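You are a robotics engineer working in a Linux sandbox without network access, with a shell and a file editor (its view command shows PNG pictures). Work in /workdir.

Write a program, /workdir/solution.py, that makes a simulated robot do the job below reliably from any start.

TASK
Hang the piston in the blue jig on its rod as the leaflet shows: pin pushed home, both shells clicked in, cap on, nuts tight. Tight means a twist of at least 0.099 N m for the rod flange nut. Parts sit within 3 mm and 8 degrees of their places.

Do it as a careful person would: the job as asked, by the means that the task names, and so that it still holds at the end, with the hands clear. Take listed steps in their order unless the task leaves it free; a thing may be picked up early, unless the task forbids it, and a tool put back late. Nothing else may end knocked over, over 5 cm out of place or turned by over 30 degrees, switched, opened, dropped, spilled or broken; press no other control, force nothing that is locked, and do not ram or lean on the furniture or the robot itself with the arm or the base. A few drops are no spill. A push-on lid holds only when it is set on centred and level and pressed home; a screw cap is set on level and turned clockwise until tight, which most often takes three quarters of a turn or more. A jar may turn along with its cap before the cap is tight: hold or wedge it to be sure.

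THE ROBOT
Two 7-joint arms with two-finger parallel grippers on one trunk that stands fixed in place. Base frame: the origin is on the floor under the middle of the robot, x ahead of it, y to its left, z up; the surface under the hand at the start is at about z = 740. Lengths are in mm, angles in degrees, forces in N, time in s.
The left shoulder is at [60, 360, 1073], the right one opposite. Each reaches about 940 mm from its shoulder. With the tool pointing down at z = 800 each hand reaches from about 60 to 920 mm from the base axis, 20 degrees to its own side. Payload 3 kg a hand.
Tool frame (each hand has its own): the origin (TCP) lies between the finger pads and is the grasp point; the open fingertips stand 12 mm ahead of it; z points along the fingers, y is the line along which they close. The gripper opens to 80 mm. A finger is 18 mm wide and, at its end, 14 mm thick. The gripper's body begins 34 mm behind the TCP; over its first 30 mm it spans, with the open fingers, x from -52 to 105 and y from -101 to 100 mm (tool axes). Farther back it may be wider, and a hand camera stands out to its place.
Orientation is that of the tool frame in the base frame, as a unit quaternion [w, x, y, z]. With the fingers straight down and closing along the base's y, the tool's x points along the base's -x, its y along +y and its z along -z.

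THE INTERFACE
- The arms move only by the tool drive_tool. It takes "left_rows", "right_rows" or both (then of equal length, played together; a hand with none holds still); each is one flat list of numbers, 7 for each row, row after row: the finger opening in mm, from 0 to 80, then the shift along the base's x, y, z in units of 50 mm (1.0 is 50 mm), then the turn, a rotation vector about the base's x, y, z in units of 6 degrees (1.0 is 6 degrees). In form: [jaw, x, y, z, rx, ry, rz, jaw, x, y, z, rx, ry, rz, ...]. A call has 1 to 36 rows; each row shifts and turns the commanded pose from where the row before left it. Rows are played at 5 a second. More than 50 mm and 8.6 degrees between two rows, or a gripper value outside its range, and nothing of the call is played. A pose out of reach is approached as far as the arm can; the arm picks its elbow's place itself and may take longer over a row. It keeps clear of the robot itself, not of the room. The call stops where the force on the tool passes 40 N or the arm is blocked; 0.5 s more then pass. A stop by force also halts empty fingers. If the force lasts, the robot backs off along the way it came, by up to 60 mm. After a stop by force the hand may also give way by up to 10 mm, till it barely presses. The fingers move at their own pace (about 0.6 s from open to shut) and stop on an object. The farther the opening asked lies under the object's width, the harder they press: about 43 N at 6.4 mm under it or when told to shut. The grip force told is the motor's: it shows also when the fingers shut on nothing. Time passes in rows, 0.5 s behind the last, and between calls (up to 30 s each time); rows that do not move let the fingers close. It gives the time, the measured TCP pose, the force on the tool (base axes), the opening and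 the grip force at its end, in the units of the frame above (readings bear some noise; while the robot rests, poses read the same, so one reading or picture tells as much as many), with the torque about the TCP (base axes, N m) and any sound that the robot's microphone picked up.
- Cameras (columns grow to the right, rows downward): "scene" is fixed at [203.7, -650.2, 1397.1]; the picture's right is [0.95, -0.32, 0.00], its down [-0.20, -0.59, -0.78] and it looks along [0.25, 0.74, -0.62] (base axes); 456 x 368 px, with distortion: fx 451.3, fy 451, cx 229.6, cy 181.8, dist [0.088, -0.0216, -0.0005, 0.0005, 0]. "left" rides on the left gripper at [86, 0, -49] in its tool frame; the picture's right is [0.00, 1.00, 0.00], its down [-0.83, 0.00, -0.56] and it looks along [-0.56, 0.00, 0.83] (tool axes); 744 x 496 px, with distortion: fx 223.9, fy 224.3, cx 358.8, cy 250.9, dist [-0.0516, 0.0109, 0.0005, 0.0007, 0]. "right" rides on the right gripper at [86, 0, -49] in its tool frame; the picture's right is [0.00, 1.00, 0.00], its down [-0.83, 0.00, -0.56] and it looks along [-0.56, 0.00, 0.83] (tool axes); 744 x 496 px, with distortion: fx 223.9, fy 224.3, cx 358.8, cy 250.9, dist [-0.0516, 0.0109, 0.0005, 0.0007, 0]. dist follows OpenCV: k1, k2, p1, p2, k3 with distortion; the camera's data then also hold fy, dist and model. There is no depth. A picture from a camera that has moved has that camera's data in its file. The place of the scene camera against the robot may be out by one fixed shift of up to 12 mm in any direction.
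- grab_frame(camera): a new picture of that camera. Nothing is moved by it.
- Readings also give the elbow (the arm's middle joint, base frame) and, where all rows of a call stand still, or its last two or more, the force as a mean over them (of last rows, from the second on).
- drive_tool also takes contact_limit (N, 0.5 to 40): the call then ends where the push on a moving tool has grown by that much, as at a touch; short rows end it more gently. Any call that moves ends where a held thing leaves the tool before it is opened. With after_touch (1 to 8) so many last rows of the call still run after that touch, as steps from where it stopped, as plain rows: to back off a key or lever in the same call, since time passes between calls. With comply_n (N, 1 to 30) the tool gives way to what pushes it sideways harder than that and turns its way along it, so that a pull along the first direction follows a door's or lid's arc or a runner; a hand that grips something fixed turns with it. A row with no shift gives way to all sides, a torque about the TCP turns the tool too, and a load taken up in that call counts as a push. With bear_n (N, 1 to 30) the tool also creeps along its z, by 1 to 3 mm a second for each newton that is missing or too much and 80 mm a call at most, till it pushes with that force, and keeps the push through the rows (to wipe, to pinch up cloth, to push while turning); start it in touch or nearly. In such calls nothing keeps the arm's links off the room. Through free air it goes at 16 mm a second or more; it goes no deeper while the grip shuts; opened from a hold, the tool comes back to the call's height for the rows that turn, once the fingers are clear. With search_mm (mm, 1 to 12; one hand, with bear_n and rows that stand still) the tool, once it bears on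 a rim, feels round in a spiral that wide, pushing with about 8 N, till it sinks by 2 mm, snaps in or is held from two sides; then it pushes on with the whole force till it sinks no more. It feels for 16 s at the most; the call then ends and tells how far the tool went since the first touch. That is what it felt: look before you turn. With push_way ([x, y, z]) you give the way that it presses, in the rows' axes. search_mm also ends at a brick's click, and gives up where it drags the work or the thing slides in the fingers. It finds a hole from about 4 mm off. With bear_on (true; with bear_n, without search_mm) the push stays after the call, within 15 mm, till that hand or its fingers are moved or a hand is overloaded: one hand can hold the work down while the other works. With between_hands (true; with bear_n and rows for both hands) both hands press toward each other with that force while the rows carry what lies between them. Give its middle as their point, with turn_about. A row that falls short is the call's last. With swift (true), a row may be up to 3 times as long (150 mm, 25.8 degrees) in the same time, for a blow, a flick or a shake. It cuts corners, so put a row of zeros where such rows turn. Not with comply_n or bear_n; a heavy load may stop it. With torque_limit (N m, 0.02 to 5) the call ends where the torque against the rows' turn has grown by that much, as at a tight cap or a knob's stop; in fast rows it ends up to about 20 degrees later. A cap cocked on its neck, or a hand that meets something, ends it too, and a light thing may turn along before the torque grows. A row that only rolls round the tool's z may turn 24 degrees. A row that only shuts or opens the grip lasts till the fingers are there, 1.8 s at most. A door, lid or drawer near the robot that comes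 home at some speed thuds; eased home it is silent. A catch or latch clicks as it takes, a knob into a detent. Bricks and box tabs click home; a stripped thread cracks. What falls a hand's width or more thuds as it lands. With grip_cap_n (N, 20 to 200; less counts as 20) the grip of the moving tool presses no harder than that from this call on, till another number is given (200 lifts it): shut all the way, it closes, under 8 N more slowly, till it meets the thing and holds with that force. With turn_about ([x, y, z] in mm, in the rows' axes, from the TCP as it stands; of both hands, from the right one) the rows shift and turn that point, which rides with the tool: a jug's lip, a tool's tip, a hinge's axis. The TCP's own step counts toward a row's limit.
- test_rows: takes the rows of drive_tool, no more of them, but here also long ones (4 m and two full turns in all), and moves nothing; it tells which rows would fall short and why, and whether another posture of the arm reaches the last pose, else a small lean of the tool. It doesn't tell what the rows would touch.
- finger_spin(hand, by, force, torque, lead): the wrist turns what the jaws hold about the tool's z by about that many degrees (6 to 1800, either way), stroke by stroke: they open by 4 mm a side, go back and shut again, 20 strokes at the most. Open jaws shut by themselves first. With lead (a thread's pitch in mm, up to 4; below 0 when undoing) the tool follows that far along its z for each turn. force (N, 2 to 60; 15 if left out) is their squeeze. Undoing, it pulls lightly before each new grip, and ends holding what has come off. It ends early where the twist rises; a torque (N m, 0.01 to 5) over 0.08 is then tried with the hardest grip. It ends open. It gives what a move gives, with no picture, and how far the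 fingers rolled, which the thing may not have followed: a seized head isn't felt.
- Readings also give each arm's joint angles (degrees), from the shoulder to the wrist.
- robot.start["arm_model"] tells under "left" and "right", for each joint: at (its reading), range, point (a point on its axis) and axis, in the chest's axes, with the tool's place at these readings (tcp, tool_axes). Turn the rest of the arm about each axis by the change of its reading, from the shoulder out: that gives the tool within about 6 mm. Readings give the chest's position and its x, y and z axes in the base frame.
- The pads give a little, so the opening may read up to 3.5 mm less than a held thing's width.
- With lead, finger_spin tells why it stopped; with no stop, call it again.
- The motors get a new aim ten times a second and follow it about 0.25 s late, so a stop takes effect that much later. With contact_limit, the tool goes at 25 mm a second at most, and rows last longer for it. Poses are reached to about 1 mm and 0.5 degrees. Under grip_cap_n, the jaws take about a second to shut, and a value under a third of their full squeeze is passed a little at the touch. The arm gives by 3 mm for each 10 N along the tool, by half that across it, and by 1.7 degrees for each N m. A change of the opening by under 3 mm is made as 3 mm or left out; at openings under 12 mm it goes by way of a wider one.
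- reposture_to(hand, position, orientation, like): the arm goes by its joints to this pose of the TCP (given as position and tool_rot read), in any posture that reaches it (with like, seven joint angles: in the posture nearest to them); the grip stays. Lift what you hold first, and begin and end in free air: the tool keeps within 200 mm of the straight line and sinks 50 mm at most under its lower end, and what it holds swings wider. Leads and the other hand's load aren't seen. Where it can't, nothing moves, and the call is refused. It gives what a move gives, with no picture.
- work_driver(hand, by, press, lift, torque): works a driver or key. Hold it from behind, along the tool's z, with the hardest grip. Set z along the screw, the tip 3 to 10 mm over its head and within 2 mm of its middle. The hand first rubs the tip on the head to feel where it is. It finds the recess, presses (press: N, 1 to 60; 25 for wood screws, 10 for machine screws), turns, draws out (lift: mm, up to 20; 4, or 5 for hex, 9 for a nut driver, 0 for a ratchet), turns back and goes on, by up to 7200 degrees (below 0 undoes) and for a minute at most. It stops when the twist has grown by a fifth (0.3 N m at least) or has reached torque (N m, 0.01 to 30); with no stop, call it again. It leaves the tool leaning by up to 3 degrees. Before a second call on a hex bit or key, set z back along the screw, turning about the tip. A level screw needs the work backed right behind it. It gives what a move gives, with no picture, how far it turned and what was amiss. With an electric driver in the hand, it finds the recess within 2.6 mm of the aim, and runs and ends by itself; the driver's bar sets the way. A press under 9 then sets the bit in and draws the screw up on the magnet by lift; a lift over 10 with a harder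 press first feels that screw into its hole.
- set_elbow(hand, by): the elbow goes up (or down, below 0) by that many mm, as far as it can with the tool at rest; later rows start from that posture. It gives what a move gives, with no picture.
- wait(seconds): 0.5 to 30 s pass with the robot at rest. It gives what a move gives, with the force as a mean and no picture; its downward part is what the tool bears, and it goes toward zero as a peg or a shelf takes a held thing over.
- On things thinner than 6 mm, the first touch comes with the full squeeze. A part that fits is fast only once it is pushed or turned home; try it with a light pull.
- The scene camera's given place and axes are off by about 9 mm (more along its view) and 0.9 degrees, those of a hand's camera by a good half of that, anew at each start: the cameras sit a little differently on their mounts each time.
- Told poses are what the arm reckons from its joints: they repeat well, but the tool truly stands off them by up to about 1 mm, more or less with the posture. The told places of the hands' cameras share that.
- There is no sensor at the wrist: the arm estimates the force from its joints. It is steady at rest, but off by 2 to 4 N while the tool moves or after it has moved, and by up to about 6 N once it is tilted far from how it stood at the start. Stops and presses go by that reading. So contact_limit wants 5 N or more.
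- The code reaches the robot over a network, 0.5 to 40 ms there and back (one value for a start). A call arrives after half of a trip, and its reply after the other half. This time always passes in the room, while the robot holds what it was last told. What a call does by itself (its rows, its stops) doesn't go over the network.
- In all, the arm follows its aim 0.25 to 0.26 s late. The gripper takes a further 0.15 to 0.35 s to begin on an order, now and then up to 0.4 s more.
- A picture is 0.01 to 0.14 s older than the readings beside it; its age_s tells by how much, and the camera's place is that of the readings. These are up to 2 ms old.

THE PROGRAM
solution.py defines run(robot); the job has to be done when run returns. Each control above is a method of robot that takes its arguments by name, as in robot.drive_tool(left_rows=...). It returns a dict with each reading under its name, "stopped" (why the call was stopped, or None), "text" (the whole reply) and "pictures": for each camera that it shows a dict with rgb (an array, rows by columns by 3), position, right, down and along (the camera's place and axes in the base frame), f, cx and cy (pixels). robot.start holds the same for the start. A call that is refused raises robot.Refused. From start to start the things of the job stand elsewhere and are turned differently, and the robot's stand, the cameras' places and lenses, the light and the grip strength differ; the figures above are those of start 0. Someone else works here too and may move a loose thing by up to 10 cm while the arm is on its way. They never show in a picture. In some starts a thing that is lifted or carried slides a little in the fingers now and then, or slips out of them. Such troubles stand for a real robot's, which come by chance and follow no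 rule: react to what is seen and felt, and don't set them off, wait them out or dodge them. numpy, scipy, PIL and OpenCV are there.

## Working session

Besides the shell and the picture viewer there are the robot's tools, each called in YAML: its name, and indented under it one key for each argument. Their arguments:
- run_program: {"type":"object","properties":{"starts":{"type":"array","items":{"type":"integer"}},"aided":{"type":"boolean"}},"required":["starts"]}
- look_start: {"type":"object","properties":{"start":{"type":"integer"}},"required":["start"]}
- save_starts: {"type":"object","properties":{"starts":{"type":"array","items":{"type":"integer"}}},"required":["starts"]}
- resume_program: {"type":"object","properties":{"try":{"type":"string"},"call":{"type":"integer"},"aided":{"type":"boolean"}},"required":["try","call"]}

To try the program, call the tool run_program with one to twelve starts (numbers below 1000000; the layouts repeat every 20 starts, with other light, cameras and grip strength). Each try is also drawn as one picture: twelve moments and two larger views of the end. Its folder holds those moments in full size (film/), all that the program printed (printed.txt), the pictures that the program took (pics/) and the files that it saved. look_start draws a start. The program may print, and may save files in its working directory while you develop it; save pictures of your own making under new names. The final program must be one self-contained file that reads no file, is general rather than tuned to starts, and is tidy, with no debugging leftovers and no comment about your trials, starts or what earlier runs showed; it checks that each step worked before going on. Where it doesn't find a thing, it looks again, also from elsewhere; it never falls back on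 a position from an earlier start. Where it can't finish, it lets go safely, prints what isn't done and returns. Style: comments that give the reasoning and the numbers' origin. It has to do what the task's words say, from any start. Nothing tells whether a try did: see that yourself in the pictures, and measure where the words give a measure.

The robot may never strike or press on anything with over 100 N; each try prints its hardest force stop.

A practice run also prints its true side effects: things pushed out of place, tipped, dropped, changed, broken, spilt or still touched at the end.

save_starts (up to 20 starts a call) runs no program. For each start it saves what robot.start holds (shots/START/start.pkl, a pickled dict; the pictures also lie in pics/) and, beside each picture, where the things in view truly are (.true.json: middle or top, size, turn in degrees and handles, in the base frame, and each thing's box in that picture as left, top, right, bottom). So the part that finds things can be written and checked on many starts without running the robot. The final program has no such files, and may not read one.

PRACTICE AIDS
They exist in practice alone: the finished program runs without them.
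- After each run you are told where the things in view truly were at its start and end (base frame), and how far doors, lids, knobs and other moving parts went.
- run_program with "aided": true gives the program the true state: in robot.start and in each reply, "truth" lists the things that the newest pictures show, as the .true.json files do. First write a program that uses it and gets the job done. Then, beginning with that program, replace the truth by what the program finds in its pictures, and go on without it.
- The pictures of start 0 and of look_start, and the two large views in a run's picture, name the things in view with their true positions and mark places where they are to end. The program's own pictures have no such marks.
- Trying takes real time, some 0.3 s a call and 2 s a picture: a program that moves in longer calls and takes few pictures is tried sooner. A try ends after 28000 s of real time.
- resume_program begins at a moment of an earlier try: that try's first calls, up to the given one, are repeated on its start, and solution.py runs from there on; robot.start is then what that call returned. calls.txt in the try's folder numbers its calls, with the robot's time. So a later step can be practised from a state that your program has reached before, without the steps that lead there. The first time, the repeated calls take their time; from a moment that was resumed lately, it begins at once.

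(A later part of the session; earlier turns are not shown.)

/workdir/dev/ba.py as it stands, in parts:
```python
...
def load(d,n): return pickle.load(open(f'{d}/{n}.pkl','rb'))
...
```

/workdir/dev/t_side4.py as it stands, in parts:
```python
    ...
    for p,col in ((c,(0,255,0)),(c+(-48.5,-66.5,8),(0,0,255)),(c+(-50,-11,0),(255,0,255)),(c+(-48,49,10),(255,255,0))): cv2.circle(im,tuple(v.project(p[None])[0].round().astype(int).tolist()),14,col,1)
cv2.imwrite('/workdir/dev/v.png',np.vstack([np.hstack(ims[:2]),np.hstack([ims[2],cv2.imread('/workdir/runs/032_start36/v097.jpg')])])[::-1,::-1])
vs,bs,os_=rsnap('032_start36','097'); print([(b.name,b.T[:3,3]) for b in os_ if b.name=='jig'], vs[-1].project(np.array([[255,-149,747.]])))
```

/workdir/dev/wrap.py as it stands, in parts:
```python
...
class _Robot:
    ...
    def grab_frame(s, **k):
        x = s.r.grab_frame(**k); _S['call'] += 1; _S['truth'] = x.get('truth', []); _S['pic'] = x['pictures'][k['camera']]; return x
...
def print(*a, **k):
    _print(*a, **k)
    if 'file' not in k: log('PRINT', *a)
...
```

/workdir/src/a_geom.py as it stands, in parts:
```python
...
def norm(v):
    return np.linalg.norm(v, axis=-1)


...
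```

run_program:
  starts: [112,113,114,115,116,117,118,119]

```text
start 112: the program ran to its end; ended at 1021 s after 484 calls; force stops 0; side effects: none; picture: runs/050_start112/film.png
truly, at the start (base frame, mm): short connecting rod middle [465.0, 39.0, 751.0], turned -172.0 degrees; short wrist pin middle [532.0, -267.0, 757.0], turned -91.0 degrees; rod cap middle [534.0, 141.0, 754.0], turned -3.0 degrees; copper bearing shell middle [488.0, -373.0, 754.0], turned -148.0 degrees; silver bearing shell middle [613.0, -177.0, 749.0], turned 99.0 degrees; rod flange nut middle [739.0, -375.0, 746.0], turned 9.0 degrees; rod flange nut middle [422.0, -90.0, 746.0], turned -164.0 degrees; shell board middle [531.0, -307.0, 751.0], turned 179.0 degrees; new piston middle [600.0, -100.0, 779.0], turned -180.0 degrees; scrap tray middle [630.0, -530.0, 755.0], turned -90.0 degrees
truly, at the end (base frame, mm): short connecting rod middle [600.0, -100.0, 851.0], turned 1.0 degrees; short wrist pin middle [599.0, -100.0, 783.0], turned -90.0 degrees; rod cap middle [600.0, -101.0, 909.0], turned 1.0 degrees; copper bearing shell middle [600.0, -100.0, 884.0], turned 180.0 degrees; silver bearing shell middle [600.0, -101.0, 906.0], turned 1.0 degrees; rod flange nut middle [600.0, -71.0, 929.0], turned -37.0 degrees; rod flange nut middle [601.0, -131.0, 929.0], turned 81.0 degrees; shell board middle [531.0, -306.0, 751.0], turned 179.0 degrees; new piston middle [600.0, -100.0, 779.0], turned -180.0 degrees
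Done: pin home, both shells clicked in, cap on, both nuts tight.

start 113: the program ran to its end; ended at 1156 s after 574 calls; force stops 0; side effects: none; picture: runs/050_start113/film.png
truly, at the start (base frame, mm): short connecting rod middle [501.0, 130.0, 751.0], turned 180.0 degrees; short wrist pin middle [567.0, -119.0, 757.0], turned -83.0 degrees; rod cap middle [666.0, 239.0, 754.0], turned 19.0 degrees; copper bearing shell middle [667.0, -201.0, 749.0], turned -72.0 degrees; silver bearing shell middle [665.0, -270.0, 749.0], turned 148.0 degrees; rod flange nut middle [691.0, -89.0, 746.0], turned -165.0 degrees; rod flange nut middle [446.0, -26.0, 746.0], turned -39.0 degrees; shell board middle [572.0, -159.0, 751.0], turned -173.0 degrees; new piston middle [600.0, 0.0, 779.0], turned -180.0 degrees; scrap tray middle [630.0, -430.0, 755.0], turned -90.0 degrees
truly, at the end (base frame, mm): short connecting rod middle [600.0, 0.0, 851.0], turned 0.0 degrees; short wrist pin middle [599.0, 0.0, 783.0], turned -90.0 degrees; rod cap middle [599.0, -1.0, 909.0], turned -180.0 degrees; copper bearing shell middle [600.0, 0.0, 884.0], turned -180.0 degrees; rod flange nut middle [600.0, -30.0, 929.0], turned -95.0 degrees; rod flange nut middle [599.0, 30.0, 929.0], turned 22.0 degrees; pump cover middle [450.0, -695.0, 755.0], turned -90.0 degrees; hex key middle [450.0, -835.0, 788.0], turned -90.0 degrees; wear plate middle [450.0, -545.0, 743.0], turned -90.0 degrees; key block middle [450.0, -835.0, 760.0], turned -90.0 degrees; cover screw middle [562.0, -760.0, 766.0], turned -90.0 degrees; cover screw middle [562.0, -830.0, 766.0], turned -90.0 degrees; new gear middle [615.0, -767.0, 783.0], turned -90.0 degrees;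 gear block middle [590.0, -795.0, 755.0], turned -90.0 degrees; new gear middle [615.0, -823.0, 783.0], turned -90.0 degrees
Setback: the copper shell slipped out of the fingers
Setback: the copper shell slipped out of the fingers
Setback: the copper shell slipped out of the fingers
Done: pin home, both shells clicked in, cap on, both nuts tight.

start 114: the program ran to its end; ended at 1743 s after 920 calls; force stops 0; side effects: none; picture: runs/050_start114/film.png
truly, at the start (base frame, mm): short connecting rod middle [501.0, 200.0, 751.0], turned -154.0 degrees; short wrist pin middle [433.0, -150.0, 757.0], turned -81.0 degrees; rod cap middle [585.0, 95.0, 754.0], turned 100.0 degrees; copper bearing shell middle [352.0, -26.0, 749.0], turned 176.0 degrees; silver bearing shell middle [595.0, -18.0, 749.0], turned -6.0 degrees; rod flange nut middle [568.0, -124.0, 746.0], turned -69.0 degrees; rod flange nut middle [500.0, -73.0, 746.0], turned -171.0 degrees; shell board middle [440.0, -189.0, 751.0], turned -171.0 degrees; new piston middle [500.0, 0.0, 779.0], turned -180.0 degrees; leaflet middle [763.0, 74.0, 873.0], turned -92.0 degrees; scrap tray middle [530.0, -430.0, 755.0], turned -90.0 degrees
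truly, at the end (base frame, mm): short connecting rod middle [500.0, 0.0, 851.0], turned -1.0 degrees; rod cap middle [500.0, 0.0, 909.0], turned -1.0 degrees; copper bearing shell middle [500.0, 0.0, 884.0], turned 1.0 degrees; silver bearing shell middle [500.0, 0.0, 906.0], turned -1.0 degrees; rod flange nut middle [500.0, 30.0, 929.0], turned -160.0 degrees; rod flange nut middle [499.0, -30.0, 929.0], turned 79.0 degrees; shell board middle [439.0, -188.0, 751.0], turned -171.0 degrees; scrap tray middle [530.0, -430.0, 755.0], turned -90.0 degrees
Done: pin home, both shells clicked in, cap on, both nuts tight.

start 115: the program ran to its end; ended at 967 s after 445 calls; force stops 0; side effects: none; picture: runs/050_start115/film.png
truly, at the start (base frame, mm): short connecting rod middle [748.0, 244.0, 751.0], turned 163.0 degrees; short wrist pin middle [769.0, -90.0, 757.0], turned -84.0 degrees; rod cap middle [532.0, 226.0, 754.0], turned -26.0 degrees; copper bearing shell middle [615.0, -110.0, 749.0], turned 105.0 degrees; silver bearing shell middle [511.0, -67.0, 749.0], turned -18.0 degrees; rod flange nut middle [639.0, 132.0, 746.0], turned 151.0 degrees; rod flange nut middle [620.0, -252.0, 746.0], turned 60.0 degrees; new piston middle [700.0, 50.0, 779.0], turned -180.0 degrees; shell board middle [774.0, -130.0, 751.0], turned -174.0 degrees; scrap tray middle [730.0, -380.0, 755.0], turned -90.0 degrees
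truly, at the end (base frame, mm): short connecting rod middle [700.0, 50.0, 851.0], turned 0.0 degrees; rod cap middle [700.0, 50.0, 909.0], turned 1.0 degrees; copper bearing shell middle [700.0, 50.0, 884.0], turned 0.0 degrees; silver bearing shell middle [700.0, 50.0, 906.0], turned 1.0 degrees; rod flange nut middle [700.0, 20.0, 929.0], turned 144.0 degrees; rod flange nut middle [700.0, 80.0, 929.0], turned 85.0 degrees
Done: pin home, both shells clicked in, cap on, both nuts tight.

start 116: the program ran to its end; ended at 1032 s after 501 calls; force stops 0; side effects: none; picture: runs/050_start116/film.png
truly, at the start (base frame, mm): short connecting rod middle [408.0, 92.0, 751.0], turned -170.0 degrees; short wrist pin middle [525.0, -227.0, 757.0], turned -103.0 degrees; rod cap middle [586.0, -24.0, 754.0], turned -10.0 degrees; copper bearing shell middle [355.0, -158.0, 749.0], turned -141.0 degrees; silver bearing shell middle [356.0, -5.0, 749.0], turned 133.0 degrees; rod flange nut middle [281.0, -220.0, 746.0], turned -15.0 degrees; rod flange nut middle [382.0, -95.0, 746.0], turned -172.0 degrees; shell board middle [516.0, -266.0, 751.0], turned 167.0 degrees; scrap tray middle [530.0, -530.0, 755.0], turned -90.0 degrees; new piston middle [500.0, -100.0, 779.0], turned -180.0 degrees; leaflet middle [777.0, -94.0, 873.0], turned -75.0 degrees
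truly, at the end (base frame, mm): short connecting rod middle [500.0, -100.0, 851.0], turned -180.0 degrees; short wrist pin middle [499.0, -100.0, 783.0], turned 89.0 degrees; rod cap middle [499.0, -100.0, 909.0], turned -180.0 degrees; copper bearing shell middle [500.0, -100.0, 884.0], turned -180.0 degrees; rod flange nut middle [500.0, -130.0, 929.0], turned 82.0 degrees; rod flange nut middle [500.0, -70.0, 929.0], turned 140.0 degrees; wear plate middle [350.0, -645.0, 743.0], turned -90.0 degrees; pump cover middle [350.0, -795.0, 755.0], turned -90.0 degrees; hex key middle [350.0, -935.0, 788.0], turned -90.0 degrees; cover screw middle [462.0, -860.0, 766.0], turned -90.0 degrees; scrap tray middle [530.0, -530.0, 755.0], turned -90.0 degrees; key block middle [350.0, -935.0, 760.0], turned -90.0 degrees; new gear middle [515.0, -867.0, 783.0], turned -90.0 degrees; gear block middle [490.0, -895.0, 755.0], turned -90.0 degrees; cover screw middle [462.0, -930.0, 766.0], turned -90.0 degrees; new gear middle [515.0, -923.0, 783.0], turned -90.0 degrees
Done: pin home, both shells clicked in, cap on, both nuts tight.

start 117: the program ran to its end; ended at 1161 s after 563 calls; force stops 1, the hardest at 40 N; side effects: none; picture: runs/050_start117/film.png
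truly, at the start (base frame, mm): short connecting rod middle [538.0, 194.0, 751.0], turned -176.0 degrees; short wrist pin middle [745.0, -99.0, 757.0], turned -122.0 degrees; rod cap middle [744.0, 191.0, 754.0], turned 156.0 degrees; copper bearing shell middle [769.0, 3.0, 749.0], turned -23.0 degrees; silver bearing shell middle [592.0, -75.0, 749.0], turned -18.0 degrees; rod flange nut middle [470.0, 39.0, 746.0], turned 28.0 degrees; rod flange nut middle [616.0, 125.0, 746.0], turned 76.0 degrees; shell board middle [724.0, -133.0, 751.0], turned 148.0 degrees; new piston middle [650.0, 50.0, 779.0], turned -180.0 degrees; scrap tray middle [680.0, -380.0, 755.0], turned -90.0 degrees; wear plate middle [500.0, -495.0, 743.0], turned -90.0 degrees
truly, at the end (base frame, mm): short connecting rod middle [649.0, 50.0, 851.0], turned 0.0 degrees; short wrist pin middle [650.0, 50.0, 783.0], turned -90.0 degrees; rod cap middle [650.0, 50.0, 909.0], turned 0.0 degrees; copper bearing shell middle [649.0, 50.0, 884.0], turned 1.0 degrees; rod flange nut middle [650.0, 80.0, 929.0], turned 81.0 degrees; rod flange nut middle [649.0, 20.0, 929.0], turned 22.0 degrees; hex key middle [500.0, -785.0, 788.0], turned -90.0 degrees; pump cover middle [500.0, -645.0, 755.0], turned -90.0 degrees; key block middle [500.0, -785.0, 760.0], turned -90.0 degrees; wear plate middle [500.0, -495.0, 743.0], turned -90.0 degrees; cover screw middle [612.0, -710.0, 766.0], turned -90.0 degrees; cover screw middle [612.0, -780.0, 766.0], turned -90.0 degrees; gear block middle [640.0, -745.0, 755.0], turned -90.0 degrees; new gear middle [665.0, -717.0, 783.0], turned -90.0 degrees; new gear middle [665.0, -773.0, 783.0], turned -90.0 degrees
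Setback: the silver shell slipped out of the fingers
Setback: the second nut slipped out of the fingers
Done: pin home, both shells clicked in, cap on, both nuts tight.

start 118: the program ran to its end; ended at 1028 s after 491 calls; force stops 0; side effects: none; picture: runs/050_start118/film.png
truly, at the start (base frame, mm): short connecting rod middle [583.0, 198.0, 751.0], turned -167.0 degrees; short wrist pin middle [703.0, -117.0, 757.0], turned -92.0 degrees; rod cap middle [748.0, 237.0, 754.0], turned 24.0 degrees; copper bearing shell middle [530.0, 58.0, 749.0], turned 98.0 degrees; silver bearing shell middle [760.0, 127.0, 749.0], turned 101.0 degrees; rod flange nut middle [546.0, 3.0, 746.0], turned 82.0 degrees; rod flange nut middle [532.0, -42.0, 746.0], turned 2.0 degrees; new piston middle [650.0, 50.0, 779.0], turned -180.0 degrees; shell board middle [701.0, -157.0, 751.0], turned 178.0 degrees
truly, at the end (base frame, mm): short connecting rod middle [649.0, 50.0, 851.0], turned 0.0 degrees; short wrist pin middle [650.0, 50.0, 783.0], turned -90.0 degrees; rod cap middle [649.0, 50.0, 909.0], turned 0.0 degrees; copper bearing shell middle [649.0, 50.0, 884.0], turned 1.0 degrees; silver bearing shell middle [649.0, 50.0, 906.0], turned -180.0 degrees; rod flange nut middle [650.0, 80.0, 929.0], turned 21.0 degrees; rod flange nut middle [649.0, 20.0, 929.0], turned -99.0 degrees; hex key middle [500.0, -785.0, 788.0], turned -90.0 degrees; pump cover middle [500.0, -645.0, 755.0], turned -90.0 degrees; key block middle [500.0, -785.0, 760.0], turned -90.0 degrees; wear plate middle [500.0, -495.0, 743.0], turned -90.0 degrees; cover screw middle [612.0, -710.0, 766.0], turned -90.0 degrees; cover screw middle [612.0,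 -780.0, 766.0], turned -90.0 degrees; gear block middle [640.0, -745.0, 755.0], turned -90.0 degrees; new gear middle [665.0, -717.0, 783.0], turned -90.0 degrees; new gear middle [665.0, -773.0, 783.0], turned -90.0 degrees
Setback: the silver shell slipped out of the fingers
Setback: the cap slipped out of the fingers
Setback: the cap slipped out of the fingers
Done: pin home, both shells clicked in, cap on, both nuts tight.

start 119: the program ran to its end; ended at 1464 s after 751 calls; force stops 0; side effects: none; picture: runs/050_start119/film.png
truly, at the start (base frame, mm): short connecting rod middle [529.0, 67.0, 751.0], turned -178.0 degrees; short wrist pin middle [709.0, -165.0, 757.0], turned -114.0 degrees; rod cap middle [705.0, 146.0, 754.0], turned -143.0 degrees; copper bearing shell middle [656.0, -373.0, 749.0], turned -134.0 degrees; silver bearing shell middle [473.0, -191.0, 749.0], turned -154.0 degrees; rod flange nut middle [621.0, 196.0, 746.0], turned 51.0 degrees; rod flange nut middle [578.0, -58.0, 746.0], turned 122.0 degrees; shell board middle [693.0, -201.0, 751.0], turned 156.0 degrees; new piston middle [650.0, -50.0, 779.0], turned -180.0 degrees; scrap tray middle [680.0, -480.0, 755.0], turned -90.0 degrees
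truly, at the end (base frame, mm): short connecting rod middle [650.0, -50.0, 851.0], turned 2.0 degrees; short wrist pin middle [650.0, -50.0, 783.0], turned 94.0 degrees; rod cap middle [650.0, -50.0, 909.0], turned -179.0 degrees; copper bearing shell middle [650.0, -49.0, 884.0], turned 2.0 degrees; silver bearing shell middle [650.0, -50.0, 906.0], turned 1.0 degrees; rod flange nut middle [651.0, -79.0, 929.0], turned 24.0 degrees; rod flange nut middle [649.0, -19.0, 929.0], turned 143.0 degrees
Setback: the copper shell slipped out of the fingers
Setback: the cap slipped out of the fingers
Setback: the cap slipped out of the fingers
Setback: the cap slipped out of the fingers
Setback: the cap slipped out of the fingers
Done: pin home, both shells clicked in, cap on, both nuts tight.
```

```bash
cd /workdir; ls runs/050_start114 runs/050_start114/film | head -40; ls runs/050_start114/pics | tail -4; grep -n -i "passed its\|40 N" runs/050_start117/calls.txt | cut -c1-300; head -c 600 runs/050_start117/calls.txt
```

```text
runs/050_start114:
calls.txt
film
film.png
pics
printed.txt
solution.py

runs/050_start114/film:
00_0s.png
01_35s.png
02_121s.png
03_175s.png
04_268s.png
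05_419s.png
06_586s.png
07_889s.png
08_1038s.png
09_1213s.png
10_1535s.png
11_1743s.png
971_right.json
971_right.png
973_right.json
973_right.png
1 0.9 s drive_tool
2 1.0 s grab_frame
3 2.2 s drive_tool
4 2.2 s grab_frame
5 3.9 s reposture_to
6 5.7 s reposture_to
7 6.9 s reposture_to
8 8.1 s reposture_to
9 9.7 s drive_tool
10 11.0 s reposture_to
11 12.6 s reposture_to
12 12.6 s grab_frame
13 15.0 s drive_tool
14 15.0 s grab_frame
15 16.6 s drive_tool
16 16.6 s grab_frame
17 18.6 s reposture_to
18 18.6 s grab_frame
19 20.7 s drive_tool
20 20.7 s grab_frame
21 22.9 s reposture_to
22 22.9 s grab_frame
23 24.8 s reposture_to
24 26.1 s reposture_to
25 27.4 s reposture_to
26 28.7 s reposture_to
27 30.3 s reposture_to
28 31.5 s reposture_to
29
```

View /workdir/runs/050_start114/film.png

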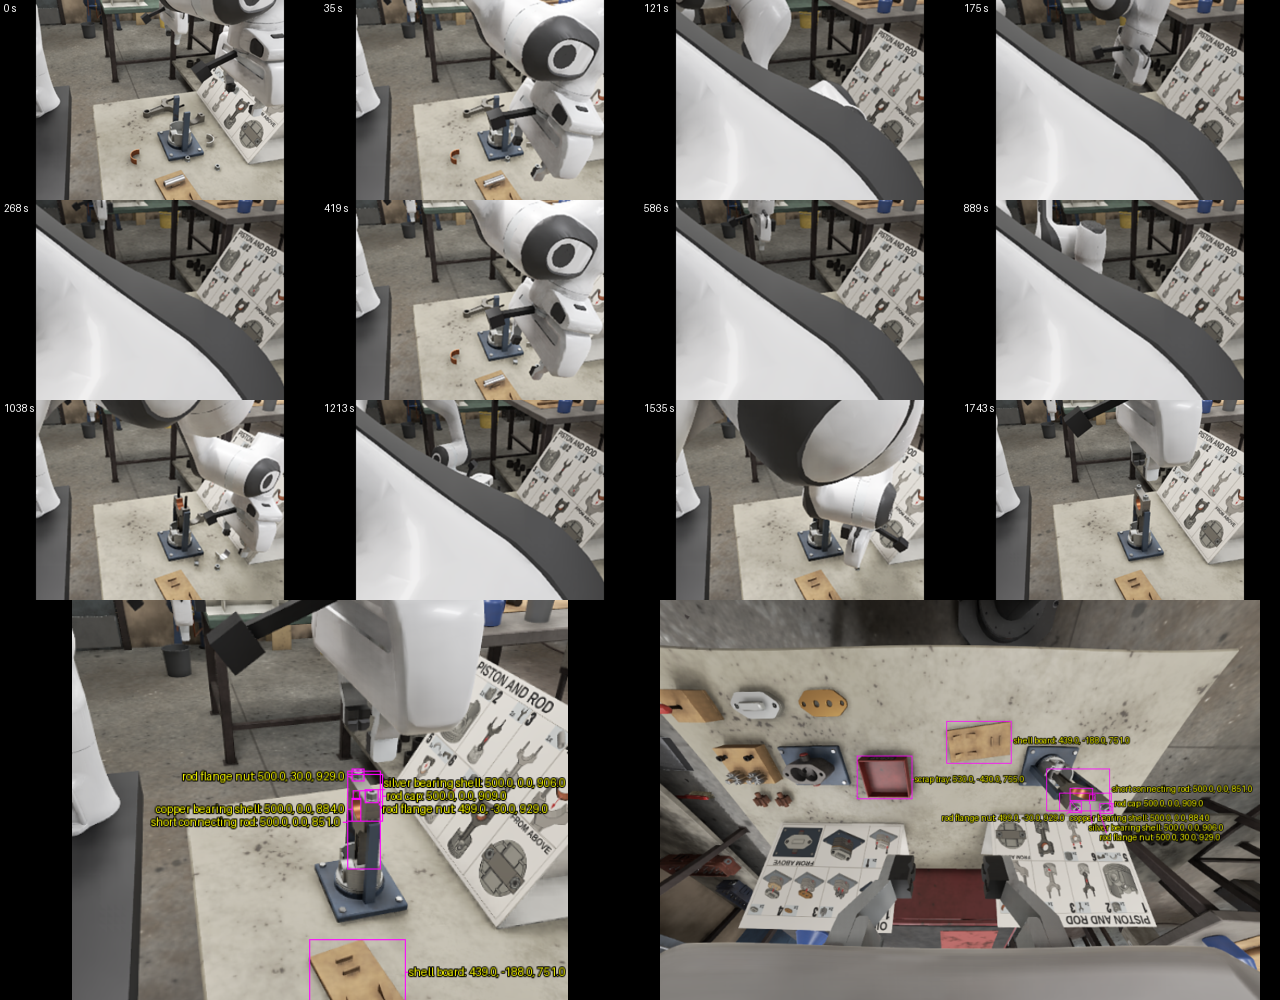

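```bash
cd /workdir && cat runs/050_start114/pics/973_right.json | head -c 700; echo; grep -v "s drive_tool$\|s grab_frame$\|s reposture_to$" runs/050_start117/calls.txt | head -20; ls dev/*.py | tr '\n' ' '
```

```text
{"position": [500.8, -87.3, 1019.8], "right": [-0.9999, -0.0099, 0.0037], "down": [-0.0061, 0.8254, 0.5645], "along": [-0.0087, 0.5645, -0.8254], "f": 223.9, "cx": 358.8, "cy": 250.9, "fy": 224.3, "dist": [-0.0516, 0.0109, 0.0005, 0.0007, 0], "model": "radial", "age_s": 0.048}
426 695.6 s finger_spin
428 736.1 s finger_spin
430 775.6 s finger_spin
432 819.5 s finger_spin
541 1014.4 s finger_spin
543 1053.9 s finger_spin
545 1102.3 s finger_spin
547 1139.0 s finger_spin
dev/ba.py dev/cal.py dev/common.py dev/crop.py dev/e1.py dev/e10.py dev/e11.py dev/e12.py dev/e13.py dev/e14.py dev/e15.py dev/e16.py dev/e17.py dev/e2.py dev/e20.py dev/e21.py dev/e22.py dev/e23.py dev/e24.py dev/e25.py dev/e26.py dev/e3.py dev/e4.py dev/e5.py dev/e6.py dev/e7.py dev/e8.py dev/e9.py dev/ed.py dev/l.py dev/lay.py dev/lib0.py dev/lib1.py dev/m_brd.py dev/m_jig.py dev/m_rod.py dev/meas.py dev/mk_nutcases.py dev/mock.py dev/mos.py dev/o1.py dev/ok.py dev/res.py dev/show.py dev/snap.py dev/t_ag.py dev/t_bias.py dev/t_cal.py dev/t_cal2.py dev/t_dir.py dev/t_edge.py dev/t_f.py dev/t_fall.py dev/t_false.py dev/t_false2.py dev/t_find.py dev/t_fix.py dev/t_flip.py dev/t_flip2.py dev/t_flip3.py dev/t_flip4.py dev/t_flip5.py dev/t_held.py dev/t_held2.py dev/t_held3.py dev/t_hex.py dev/t_hs.py dev/t_ik.py dev/t_kind.py dev/t_l2.py dev/t_leaf.py dev/t_lean.py dev/t_lean2.py dev/t_loc.py dev/t_look.py dev/t_mem.py dev/t_mos.py dev/t_norm.py dev/t_nut.py dev/t_nut2.py dev/t_nutz.py dev/t_one.py dev/t_pad.py dev/t_pad2.py dev/t_pad3.py dev/t_pad4.py dev/t_parts.py dev/t_pick.py dev/t_picks.py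 dev/t_pin.py dev/t_rank.py dev/t_reg.py dev/t_rep.py dev/t_rk.py dev/t_rodchk.py dev/t_roll.py dev/t_set.py dev/t_shell.py dev/t_side.py dev/t_side2.py dev/t_side3.py dev/t_side4.py dev/t_sight.py dev/t_slid.py dev/t_slip.py dev/t_stock.py dev/t_stuck.py dev/t_thin.py dev/t_tries.py dev/t_w.py dev/t_w2.py dev/t_w3.py dev/t_warm.py dev/tr.py dev/unused.py dev/wr.py dev/wrap.py dev/x1.py 
```

```bash
cd /workdir && cat > dev/endchk.py <<'E'
# endchk.py RUN:x,y ...  -> dev/v.png: late pictures of the pin's end and of the big end
import sys,json,glob,numpy as np,cv2
rows=[]
for a in sys.argv[1:]:
    run,xy=a.split(':'); px,py=map(float,xy.split(','))
    fs=sorted(glob.glob(f'runs/{run}/pics/*_left.json')+glob.glob(f'runs/{run}/pics/*_right.json'),key=lambda f:int(f.split('/')[-1].split('_')[0]))
    tiles=[]
    for P,lo,n,half in (((px-30,py,783),0.3,3,32),((px,py,895),0.72,3,45)):
        c=[]
        for k,f in enumerate(fs):
            if k<lo*len(fs): continue
            j=json.load(open(f)); R=np.array([j['right'],j['down'],j['along']]); d=np.array(P)-j['position']; X=R@d
            if X[2]<30: continue
            rv=np.zeros(3); uv=cv2.projectPoints(X[None],rv,rv,np.array([[j['f'],0,j['cx']],[0,j['fy'],j['cy']],[0,0,1]]),np.array(j['dist']))[0][0,0]
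            r=half*j['f']/X[2]
            if not(r<uv[0]<744-r and r<uv[1]<380): continue
            D=np.linalg.norm(d); ax=d[0]/D if P[2]<800 else abs(d[0])/D
            if ax<0.25: continue
            c.append((ax*r,k,f,uv,r))
        c.sort(key=lambda t:-t[0]); ch=[]
        for t in c:
            if all(abs(t[1]-u[1])>2 for u in ch): ch.append(t)
        ch=sorted(ch[:n],key=lambda t:t[1])
        for _,k,f,uv,r in ch:
            im=cv2.imread(f[:-4]+'png'); s=200/(2*r)
            t=cv2.warpAffine(im,np.array([[s,0,100-s*uv[0]],[0,s,100-s*uv[1]]]),(200,200),flags=cv2.INTER_CUBIC)
            cv2.putText(t,run[-3:]+' '+f.split('/')[-1][:-5],(2,12),0,0.4,(0,255,255)); tiles.append(t)
        tiles+=[np.zeros((200,200,3),np.uint8)]*(n-len(ch))
    rows.append(np.hstack(tiles))
cv2.imwrite('dev/v.png',np.vstack(rows))
E
python3 dev/endchk.py 050_start114:500,0 050_start115:700,50 050_start113:600,0 050_start116:500,-100 050_start117:650,50
```

```text
(no output)
```

View /workdir/dev/v.png

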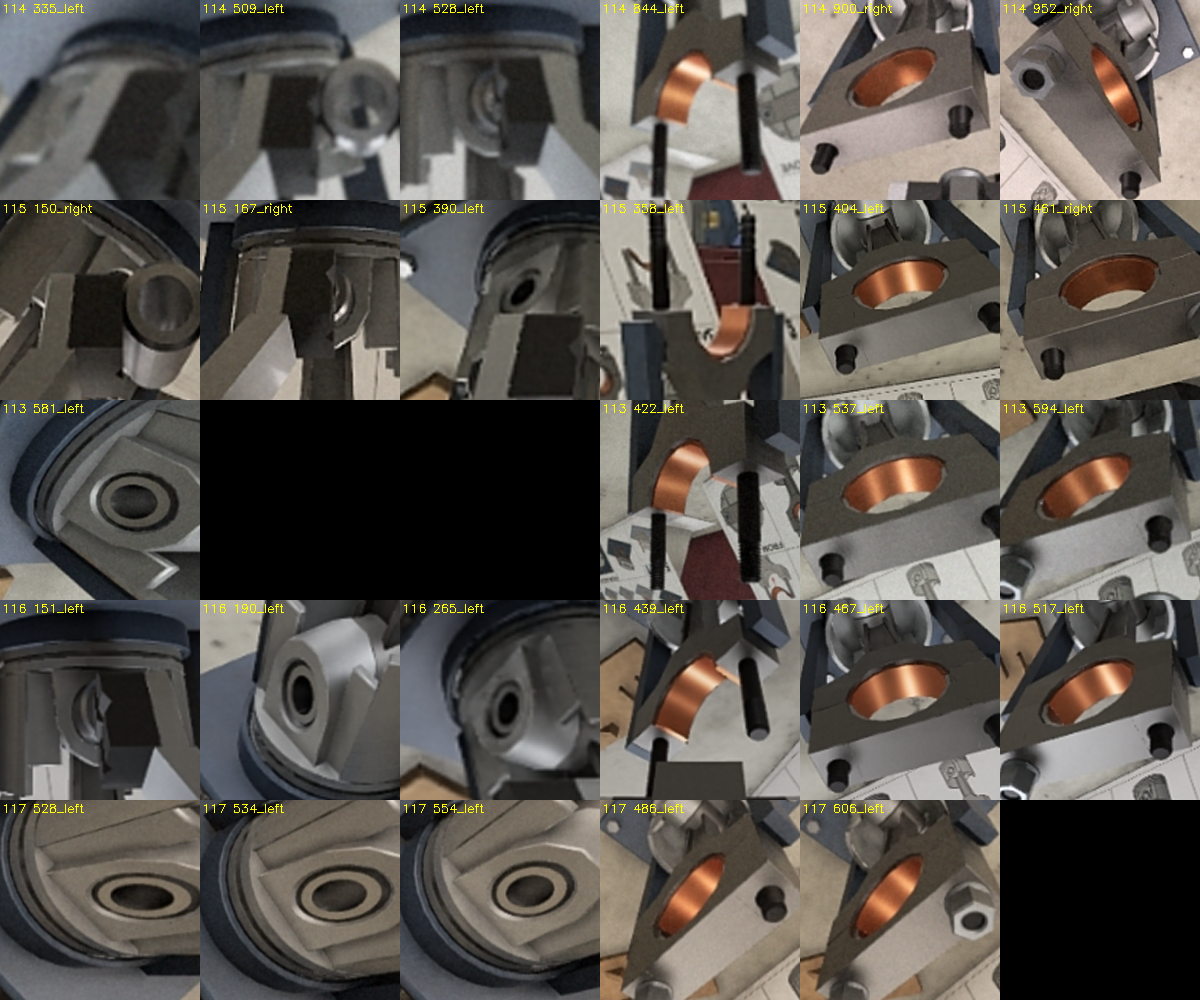

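run_program:
  starts: [120,121,122,123,124,125,126,127]

```text
start 120: the program ran to its end; ended at 1033 s after 483 calls; force stops 0; side effects: none; picture: runs/051_start120/film.png
truly, at the start (base frame, mm): short connecting rod middle [406.0, 174.0, 751.0], turned -149.0 degrees; short wrist pin middle [614.0, -113.0, 757.0], turned -96.0 degrees; rod cap middle [593.0, 78.0, 754.0], turned -42.0 degrees; copper bearing shell middle [570.0, -300.0, 749.0], turned 143.0 degrees; silver bearing shell middle [342.0, 44.0, 749.0], turned 119.0 degrees; rod flange nut middle [326.0, -141.0, 746.0], turned -169.0 degrees; rod flange nut middle [453.0, -159.0, 746.0], turned -152.0 degrees; shell board middle [610.0, -153.0, 751.0], turned 174.0 degrees; new piston middle [500.0, 0.0, 779.0], turned -180.0 degrees; scrap tray middle [530.0, -430.0, 755.0], turned -90.0 degrees; leaflet middle [798.0, 22.0, 873.0], turned -82.0 degrees
truly, at the end (base frame, mm): short connecting rod middle [500.0, 0.0, 851.0], turned 1.0 degrees; short wrist pin middle [500.0, 0.0, 783.0], turned 91.0 degrees; rod cap middle [500.0, 0.0, 909.0], turned 0.0 degrees; copper bearing shell middle [500.0, 0.0, 884.0], turned -180.0 degrees; silver bearing shell middle [500.0, 0.0, 906.0], turned -180.0 degrees; rod flange nut middle [500.0, -30.0, 929.0], turned -157.0 degrees; rod flange nut middle [499.0, 30.0, 929.0], turned -159.0 degrees; pump cover middle [350.0, -695.0, 755.0], turned -90.0 degrees; hex key middle [350.0, -835.0, 788.0], turned -90.0 degrees; wear plate middle [350.0, -545.0, 743.0], turned -90.0 degrees; cover screw middle [462.0, -760.0, 766.0], turned -90.0 degrees; key block middle [350.0, -835.0, 760.0], turned -90.0 degrees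; new gear middle [515.0, -767.0, 783.0], turned -90.0 degrees; cover screw middle [462.0, -830.0, 766.0], turned -90.0 degrees; gear block middle [490.0, -795.0, 755.0], turned -90.0 degrees; new gear middle [515.0, -823.0, 783.0], turned -90.0 degrees
Setback: the copper shell is no longer where it was seen
Done: pin home, both shells clicked in, cap on, both nuts tight.

start 121: the program ran to its end; ended at 1199 s after 567 calls; force stops 0; side effects: none; picture: runs/051_start121/film.png
truly, at the start (base frame, mm): short connecting rod middle [677.0, 221.0, 751.0], turned -164.0 degrees; short wrist pin middle [656.0, -84.0, 757.0], turned -95.0 degrees; rod cap middle [517.0, -42.0, 754.0], turned -2.0 degrees; copper bearing shell middle [526.0, -141.0, 749.0], turned 108.0 degrees; silver bearing shell middle [473.0, -197.0, 749.0], turned 134.0 degrees; rod flange nut middle [453.0, 111.0, 746.0], turned -67.0 degrees; rod flange nut middle [785.0, -118.0, 746.0], turned -13.0 degrees; new piston middle [650.0, 50.0, 779.0], turned -180.0 degrees; shell board middle [652.0, -124.0, 751.0], turned 175.0 degrees; scrap tray middle [680.0, -380.0, 755.0], turned -90.0 degrees; leaflet middle [956.0, 16.0, 873.0], turned -89.0 degrees
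truly, at the end (base frame, mm): short connecting rod middle [650.0, 50.0, 851.0], turned 0.0 degrees; short wrist pin middle [650.0, 50.0, 783.0], turned 89.0 degrees; rod cap middle [650.0, 50.0, 909.0], turned -180.0 degrees; copper bearing shell middle [650.0, 50.0, 884.0], turned -179.0 degrees; silver bearing shell middle [650.0, 50.0, 906.0], turned -180.0 degrees; rod flange nut middle [650.0, 20.0, 929.0], turned -156.0 degrees; rod flange nut middle [649.0, 80.0, 929.0], turned 22.0 degrees
Setback: the copper shell slipped out of the fingers
Setback: the cap slipped out of the fingers
Setback: the cap slipped out of the fingers
Done: pin home, both shells clicked in, cap on, both nuts tight.

start 122: the program ran to its end; ended at 1083 s after 533 calls; force stops 0; side effects: none; picture: runs/051_start122/film.png
truly, at the start (base frame, mm): short connecting rod middle [380.0, 157.0, 751.0], turned -94.0 degrees; short wrist pin middle [414.0, -87.0, 757.0], turned -83.0 degrees; rod cap middle [523.0, 169.0, 754.0], turned -108.0 degrees; copper bearing shell middle [302.0, 68.0, 749.0], turned -92.0 degrees; silver bearing shell middle [559.0, -94.0, 749.0], turned -49.0 degrees; rod flange nut middle [319.0, -184.0, 746.0], turned 50.0 degrees; rod flange nut middle [336.0, -144.0, 746.0], turned -173.0 degrees; leaflet middle [704.0, 46.0, 873.0], turned -89.0 degrees; scrap tray middle [480.0, -380.0, 755.0], turned -90.0 degrees; shell board middle [419.0, -127.0, 751.0], turned -173.0 degrees; new piston middle [450.0, 50.0, 779.0], turned -180.0 degrees; leaflet middle [749.0, -570.0, 873.0], turned -90.0 degrees
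truly, at the end (base frame, mm): short connecting rod middle [450.0, 51.0, 851.0], turned 0.0 degrees; rod cap middle [450.0, 51.0, 909.0], turned 1.0 degrees; copper bearing shell middle [450.0, 51.0, 884.0], turned 2.0 degrees; rod flange nut middle [450.0, 81.0, 929.0], turned 144.0 degrees; rod flange nut middle [450.0, 21.0, 929.0], turned -156.0 degrees; hex key middle [300.0, -785.0, 788.0], turned -90.0 degrees; pump cover middle [300.0, -645.0, 755.0], turned -90.0 degrees; cover screw middle [412.0, -710.0, 766.0], turned -90.0 degrees; key block middle [300.0, -785.0, 760.0], turned -90.0 degrees; new gear middle [465.0, -717.0, 783.0], turned -90.0 degrees; cover screw middle [412.0, -780.0, 766.0], turned -90.0 degrees; gear block middle [440.0, -745.0, 755.0], turned -90.0 degrees; new gear middle [465.0, -773.0, 783.0], turned -90.0 degrees; wear plate middle [300.0, -495.0, 743.0], turned -90.0 degrees; rusty gear middle [551.0, -710.0, 757.0], turned -90.0 degrees; rusty gear middle [551.0, -780.0, 757.0], turned -90.0 degrees
Done: pin home, both shells clicked in, cap on, both nuts tight.

start 123: the program ran to its end; ended at 1106 s after 537 calls; force stops 0; side effects: none; picture: runs/051_start123/film.png
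truly, at the start (base frame, mm): short connecting rod middle [484.0, 82.0, 751.0], turned 173.0 degrees; short wrist pin middle [487.0, -193.0, 757.0], turned -89.0 degrees; rod cap middle [691.0, 184.0, 754.0], turned 141.0 degrees; copper bearing shell middle [380.0, -230.0, 749.0], turned 49.0 degrees; silver bearing shell middle [449.0, -66.0, 749.0], turned 43.0 degrees; rod flange nut middle [566.0, -146.0, 746.0], turned 52.0 degrees; rod flange nut middle [620.0, -97.0, 746.0], turned -13.0 degrees; new piston middle [550.0, -50.0, 779.0], turned -180.0 degrees; leaflet middle [807.0, -99.0, 873.0], turned -97.0 degrees; shell board middle [488.0, -233.0, 751.0], turned -179.0 degrees; scrap tray middle [580.0, -480.0, 755.0], turned -90.0 degrees
truly, at the end (base frame, mm): short connecting rod middle [550.0, -50.0, 851.0], turned 1.0 degrees; short wrist pin middle [550.0, -50.0, 783.0], turned -90.0 degrees; rod cap middle [550.0, -50.0, 909.0], turned 1.0 degrees; copper bearing shell middle [550.0, -50.0, 884.0], turned -179.0 degrees; silver bearing shell middle [550.0, -50.0, 906.0], turned -180.0 degrees; rod flange nut middle [550.0, -80.0, 929.0], turned -99.0 degrees; rod flange nut middle [549.0, -20.0, 929.0], turned 141.0 degrees; shell board middle [488.0, -232.0, 751.0], turned -179.0 degrees; new piston middle [550.0, -50.0, 779.0], turned -180.0 degrees
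Done: pin home, both shells clicked in, cap on, both nuts tight.

start 124: the program ran to its end; ended at 1238 s after 636 calls; force stops 0; side effects: none; picture: runs/051_start124/film.png
truly, at the start (base frame, mm): short connecting rod middle [735.0, 182.0, 751.0], turned 177.0 degrees; short wrist pin middle [797.0, -171.0, 757.0], turned -80.0 degrees; rod cap middle [599.0, 55.0, 754.0], turned 35.0 degrees; copper bearing shell middle [794.0, -93.0, 749.0], turned -74.0 degrees; silver bearing shell middle [613.0, -184.0, 749.0], turned 157.0 degrees; rod flange nut middle [719.0, -115.0, 746.0], turned -93.0 degrees; rod flange nut middle [606.0, -129.0, 746.0], turned 69.0 degrees; new piston middle [750.0, 0.0, 779.0], turned -180.0 degrees
truly, at the end (base frame, mm): short connecting rod middle [750.0, 0.0, 851.0], turned 1.0 degrees; short wrist pin middle [750.0, 0.0, 783.0], turned -89.0 degrees; rod cap middle [750.0, -1.0, 909.0], turned -179.0 degrees; copper bearing shell middle [750.0, 0.0, 884.0], turned 1.0 degrees; silver bearing shell middle [750.0, -1.0, 906.0], turned -179.0 degrees; rod flange nut middle [750.0, -30.0, 929.0], turned -158.0 degrees; rod flange nut middle [749.0, 29.0, 929.0], turned 82.0 degrees; pump cover middle [600.0, -695.0, 755.0], turned -90.0 degrees; hex key middle [600.0, -835.0, 788.0], turned -90.0 degrees; wear plate middle [600.0, -545.0, 743.0], turned -90.0 degrees; key block middle [600.0, -835.0, 760.0], turned -90.0 degrees
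Setback: the copper shell slipped out of the fingers
Setback: the copper shell slipped out of the fingers
Setback: the silver shell slipped out of the fingers
Setback: the silver shell slipped out of the fingers
Setback: the first nut slipped out of the fingers
Done: pin home, both shells clicked in, cap on, both nuts tight.

start 125: the program ran to its end; ended at 1445 s after 785 calls; force stops 0; side effects: none; picture: runs/051_start125/film.png
truly, at the start (base frame, mm): short connecting rod middle [481.0, 183.0, 751.0], turned -163.0 degrees; short wrist pin middle [513.0, -53.0, 757.0], turned -93.0 degrees; rod cap middle [630.0, 241.0, 754.0], turned -7.0 degrees; copper bearing shell middle [579.0, -267.0, 749.0], turned 9.0 degrees; silver bearing shell middle [355.0, -63.0, 749.0], turned 59.0 degrees; rod flange nut middle [666.0, -12.0, 746.0], turned 4.0 degrees; rod flange nut middle [614.0, 71.0, 746.0], turned 126.0 degrees; shell board middle [510.0, -93.0, 751.0], turned 177.0 degrees; new piston middle [550.0, 50.0, 779.0], turned -180.0 degrees; scrap tray middle [580.0, -380.0, 755.0], turned -90.0 degrees; leaflet middle [847.0, 18.0, 873.0], turned -86.0 degrees
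truly, at the end (base frame, mm): short connecting rod middle [550.0, 49.0, 851.0], turned 0.0 degrees; rod cap middle [550.0, 49.0, 909.0], turned -180.0 degrees; rod flange nut middle [550.0, 19.0, 929.0], turned 26.0 degrees; rod flange nut middle [550.0, 79.0, 929.0], turned 24.0 degrees; hex key middle [400.0, -785.0, 788.0], turned -90.0 degrees; pump cover middle [400.0, -645.0, 755.0], turned -90.0 degrees; key block middle [400.0, -785.0, 760.0], turned -90.0 degrees; cover screw middle [512.0, -710.0, 766.0], turned -90.0 degrees; wear plate middle [400.0, -495.0, 743.0], turned -90.0 degrees; cover screw middle [512.0, -780.0, 766.0], turned -90.0 degrees; new gear middle [565.0, -717.0, 783.0], turned -90.0 degrees; gear block middle [540.0, -745.0, 755.0], turned -90.0 degrees; new gear middle [565.0, -773.0, 783.0], turned -90.0 degrees; rusty gear middle [651.0, -710.0, 757.0], turned -90.0 degrees; rusty gear middle [651.0, -780.0, 757.0], turned -90.0 degrees; new piston middle [550.0, 50.0, 779.0], turned 178.0 degrees
Setback: the second nut slipped out of the fingers
Done: pin home, both shells clicked in, cap on, both nuts tight.

start 126: the program ran to its end; ended at 979 s after 460 calls; force stops 0; side effects: none; picture: runs/051_start126/film.png
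truly, at the start (base frame, mm): short connecting rod middle [567.0, 246.0, 751.0], turned -160.0 degrees; short wrist pin middle [618.0, -73.0, 757.0], turned -71.0 degrees; rod cap middle [474.0, 336.0, 754.0], turned 99.0 degrees; copper bearing shell middle [433.0, -2.0, 749.0], turned 155.0 degrees; silver bearing shell middle [597.0, -155.0, 755.0], turned -143.0 degrees; rod flange nut middle [514.0, 70.0, 746.0], turned 9.0 degrees; rod flange nut middle [392.0, -137.0, 746.0], turned 13.0 degrees; shell board middle [631.0, -111.0, 751.0], turned -161.0 degrees; scrap tray middle [630.0, -330.0, 755.0], turned -90.0 degrees; new piston middle [600.0, 100.0, 779.0], turned -180.0 degrees; wear plate middle [450.0, -445.0, 743.0], turned -90.0 degrees
truly, at the end (base frame, mm): short connecting rod middle [600.0, 100.0, 851.0], turned 0.0 degrees; rod cap middle [600.0, 100.0, 909.0], turned 0.0 degrees; rod flange nut middle [600.0, 70.0, 929.0], turned -96.0 degrees; rod flange nut middle [600.0, 130.0, 929.0], turned 82.0 degrees; hex key middle [450.0, -735.0, 788.0], turned -90.0 degrees; key block middle [450.0, -735.0, 760.0], turned -90.0 degrees; pump cover middle [450.0, -595.0, 755.0], turned -90.0 degrees; cover screw middle [562.0, -660.0, 766.0], turned -90.0 degrees; cover screw middle [562.0, -730.0, 766.0], turned -90.0 degrees; wear plate middle [450.0, -445.0, 743.0], turned -90.0 degrees; gear block middle [590.0, -695.0, 755.0], turned -90.0 degrees; new gear middle [615.0, -667.0, 783.0], turned -90.0 degrees; new gear middle [615.0, -723.0, 783.0], turned -90.0 degrees; new piston middle [600.0, 100.0, 779.0], turned 178.0 degrees
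Done: pin home, both shells clicked in, cap on, both nuts tight.

start 127: the program ran to its end; ended at 1060 s after 513 calls; force stops 0; side effects: none; picture: runs/051_start127/film.png
truly, at the start (base frame, mm): short connecting rod middle [428.0, 124.0, 751.0], turned -173.0 degrees; short wrist pin middle [581.0, -165.0, 757.0], turned -80.0 degrees; rod cap middle [604.0, 34.0, 754.0], turned -76.0 degrees; copper bearing shell middle [517.0, -89.0, 749.0], turned 87.0 degrees; silver bearing shell middle [431.0, -161.0, 749.0], turned -68.0 degrees; rod flange nut middle [301.0, -154.0, 746.0], turned 7.0 degrees; rod flange nut middle [445.0, -118.0, 746.0], turned 153.0 degrees; shell board middle [588.0, -205.0, 751.0], turned -170.0 degrees; new piston middle [500.0, 0.0, 779.0], turned -180.0 degrees; scrap tray middle [530.0, -430.0, 755.0], turned -90.0 degrees; leaflet middle [784.0, -10.0, 873.0], turned -85.0 degrees
truly, at the end (base frame, mm): short connecting rod middle [500.0, 0.0, 851.0], turned 1.0 degrees; rod cap middle [500.0, 0.0, 909.0], turned -179.0 degrees; rod flange nut middle [499.0, 30.0, 929.0], turned 82.0 degrees; rod flange nut middle [500.0, -30.0, 929.0], turned -156.0 degrees; pump cover middle [350.0, -695.0, 755.0], turned -90.0 degrees; hex key middle [350.0, -835.0, 788.0], turned -90.0 degrees; wear plate middle [350.0, -545.0, 743.0], turned -90.0 degrees; cover screw middle [462.0, -760.0, 766.0], turned -90.0 degrees; key block middle [350.0, -835.0, 760.0], turned -90.0 degrees; new gear middle [515.0, -767.0, 783.0], turned -90.0 degrees; cover screw middle [462.0, -830.0, 766.0], turned -90.0 degrees; gear block middle [490.0, -795.0, 755.0], turned -90.0 degrees; new gear middle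 [515.0, -823.0, 783.0], turned -90.0 degrees; rusty gear middle [601.0, -760.0, 757.0], turned -90.0 degrees; scrap tray middle [530.0, -430.0, 755.0], turned -90.0 degrees; rusty gear middle [601.0, -830.0, 757.0], turned -90.0 degrees
Setback: the work does not stand in the jig as it did
Done: pin home, both shells clicked in, cap on, both nuts tight.
```

```bash
cd /workdir && cp solution.py dev/solution_final.py && md5sum solution.py && for r in 050_start11{3,4,5,6,7} 051_start12{2,5,6,7}; do echo $r $(tail -1 runs/$r/calls.txt); done; grep -n "truth" dev/wrap.py | head
cat > dev/probe.py <<'E'
import numpy as np
from scipy.spatial.transform import Rotation as Rot
def run(robot):
    r=robot.grab_frame(camera='scene')
    s=robot.start
    side='left' if abs(s['left_position'][1])<400 else 'right'
    seen={}
    def note(r):
        for t in r.get('truth',[]):
            seen.setdefault(t['name'],[]).append(t)
    note(s); note(r); note(robot.grab_frame(camera=side))
    c=[t for n,ts in seen.items() if 'connecting rod' in n for t in ts][0]['middle']
    for lean,dx,z in ((135,150,1060),(135,130,900)):
        x,y,zz,w=Rot.from_euler('y',lean,degrees=True).as_quat()
        try:
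            r=robot.reposture_to(hand=side,position=[c[0]-dx,c[1],z],orientation=[w,x,y,zz])
        except robot.Refused as e:
            print('refused',str(e)[:100])
    note(robot.grab_frame(camera=side))
    for n,ts in seen.items():
        if 'pin' in n or 'bearing shell' in n:
            print(n,np.round(np.array(ts[-1]['middle'])-[c[0],c[1],0],1))
E
cp dev/probe.py solution.py
```

```text
b0d5b85835ae1fac60cc7a79eea60601  solution.py
050_start113 574 1156.1 s reposture_to
050_start114 920 1742.8 s reposture_to
050_start115 445 966.7 s reposture_to
050_start116 501 1032.5 s reposture_to
050_start117 563 1160.7 s reposture_to
051_start122 532 1082.9 s reposture_to
051_start125 785 1445.0 s reposture_to
051_start126 460 979.1 s reposture_to
051_start127 513 1060.2 s reposture_to
6:_LOG = open('log.txt', 'w'); _S = {'call': 0, 'truth': {}, 'depth': 0, 'n': 0, 't': 0}
12:    c = [t for t in _S['truth'] if t['name'].endswith(_NAMES[name])]
38:        extra = {a: (r[a] if a == 'fingers rolled' else r.pop(a)) for a in list(r) if not a.startswith(('left', 'right', 'chest', 'text', 'pictures', 'stopped', 'truth', 'time', 'stops so', 'arm_model'))}
46:        x = s.r.grab_frame(**k); _S['call'] += 1; _S['truth'] = x.get('truth', []); _S['pic'] = x['pictures'][k['camera']]; return x
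51:    pickle.dump(dict(pic={k: x for k, x in _S['pic'].items() if k != 'rgb'}, tool=v.tool, opening=v.opening, mount=self.mount.T, side=self.side, truth=_S['truth']), open('v%03d.pkl' % v.n, 'wb'))
74:    if nm == 'copper shell': nm = min(('copper shell', 'silver shell'), key=lambda n: min([norm(np.array(t['centre']) - m) for t in _S['truth'] if t['name'].endswith(_NAMES[n])] + [999]))
```

resume_program:
  try: "051_start127"
  call: 513
  aided: true

```text
start 127: the program crashed; ended at 1060 s after 2 calls; force stops 0; side effects: none; picture: runs/052_start127/film.png
truly, at the start (base frame, mm): short connecting rod middle [428.0, 124.0, 751.0], turned -173.0 degrees; short wrist pin middle [581.0, -165.0, 757.0], turned -80.0 degrees; rod cap middle [604.0, 34.0, 754.0], turned -76.0 degrees; copper bearing shell middle [517.0, -89.0, 749.0], turned 87.0 degrees; silver bearing shell middle [431.0, -161.0, 749.0], turned -68.0 degrees; rod flange nut middle [301.0, -154.0, 746.0], turned 7.0 degrees; rod flange nut middle [445.0, -118.0, 746.0], turned 153.0 degrees; shell board middle [588.0, -205.0, 751.0], turned -170.0 degrees; new piston middle [500.0, 0.0, 779.0], turned -180.0 degrees; scrap tray middle [530.0, -430.0, 755.0], turned -90.0 degrees; leaflet middle [784.0, -10.0, 873.0], turned -85.0 degrees
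truly, at the end (base frame, mm): short connecting rod middle [500.0, 0.0, 851.0], turned 1.0 degrees; rod cap middle [500.0, 0.0, 909.0], turned -179.0 degrees; copper bearing shell middle [500.0, 0.0, 884.0], turned 0.0 degrees; silver bearing shell middle [500.0, 0.0, 906.0], turned 1.0 degrees; rod flange nut middle [499.0, 30.0, 929.0], turned 82.0 degrees; rod flange nut middle [500.0, -30.0, 929.0], turned -156.0 degrees; pump cover middle [350.0, -695.0, 755.0], turned -90.0 degrees; hex key middle [350.0, -835.0, 788.0], turned -90.0 degrees; wear plate middle [350.0, -545.0, 743.0], turned -90.0 degrees; cover screw middle [462.0, -760.0, 766.0], turned -90.0 degrees; key block middle [350.0, -835.0, 760.0], turned -90.0 degrees; new gear middle [515.0, -767.0, 783.0], turned -90.0 degrees; cover screw middle [462.0, -830.0, 766.0], turned -90.0 degrees; gear block middle [490.0, -795.0, 755.0], turned -90.0 degrees; new gear middle [515.0, -823.0, 783.0], turned -90.0 degrees; rusty gear middle [601.0, -760.0, 757.0], turned -90.0 degrees
Traceback (most recent call last):
  File "solution.py", line 12, in run
    c=[t for n,ts in seen.items() if 'connecting rod' in n for t in ts][0]['middle']
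      ~~~~~~~~~~~~~~~~~~~~~~~~~~~~~~~~~~~~~~~~~~~~~~~~~~~~~~~~~~~~~~~~~~~~^^^^^^^^^^
KeyError: 'middle'
```

```bash
cd /workdir && sed -i "s/'middle'/'centre'/g" dev/probe.py && cp dev/probe.py solution.py
```

```text
(no output)
```

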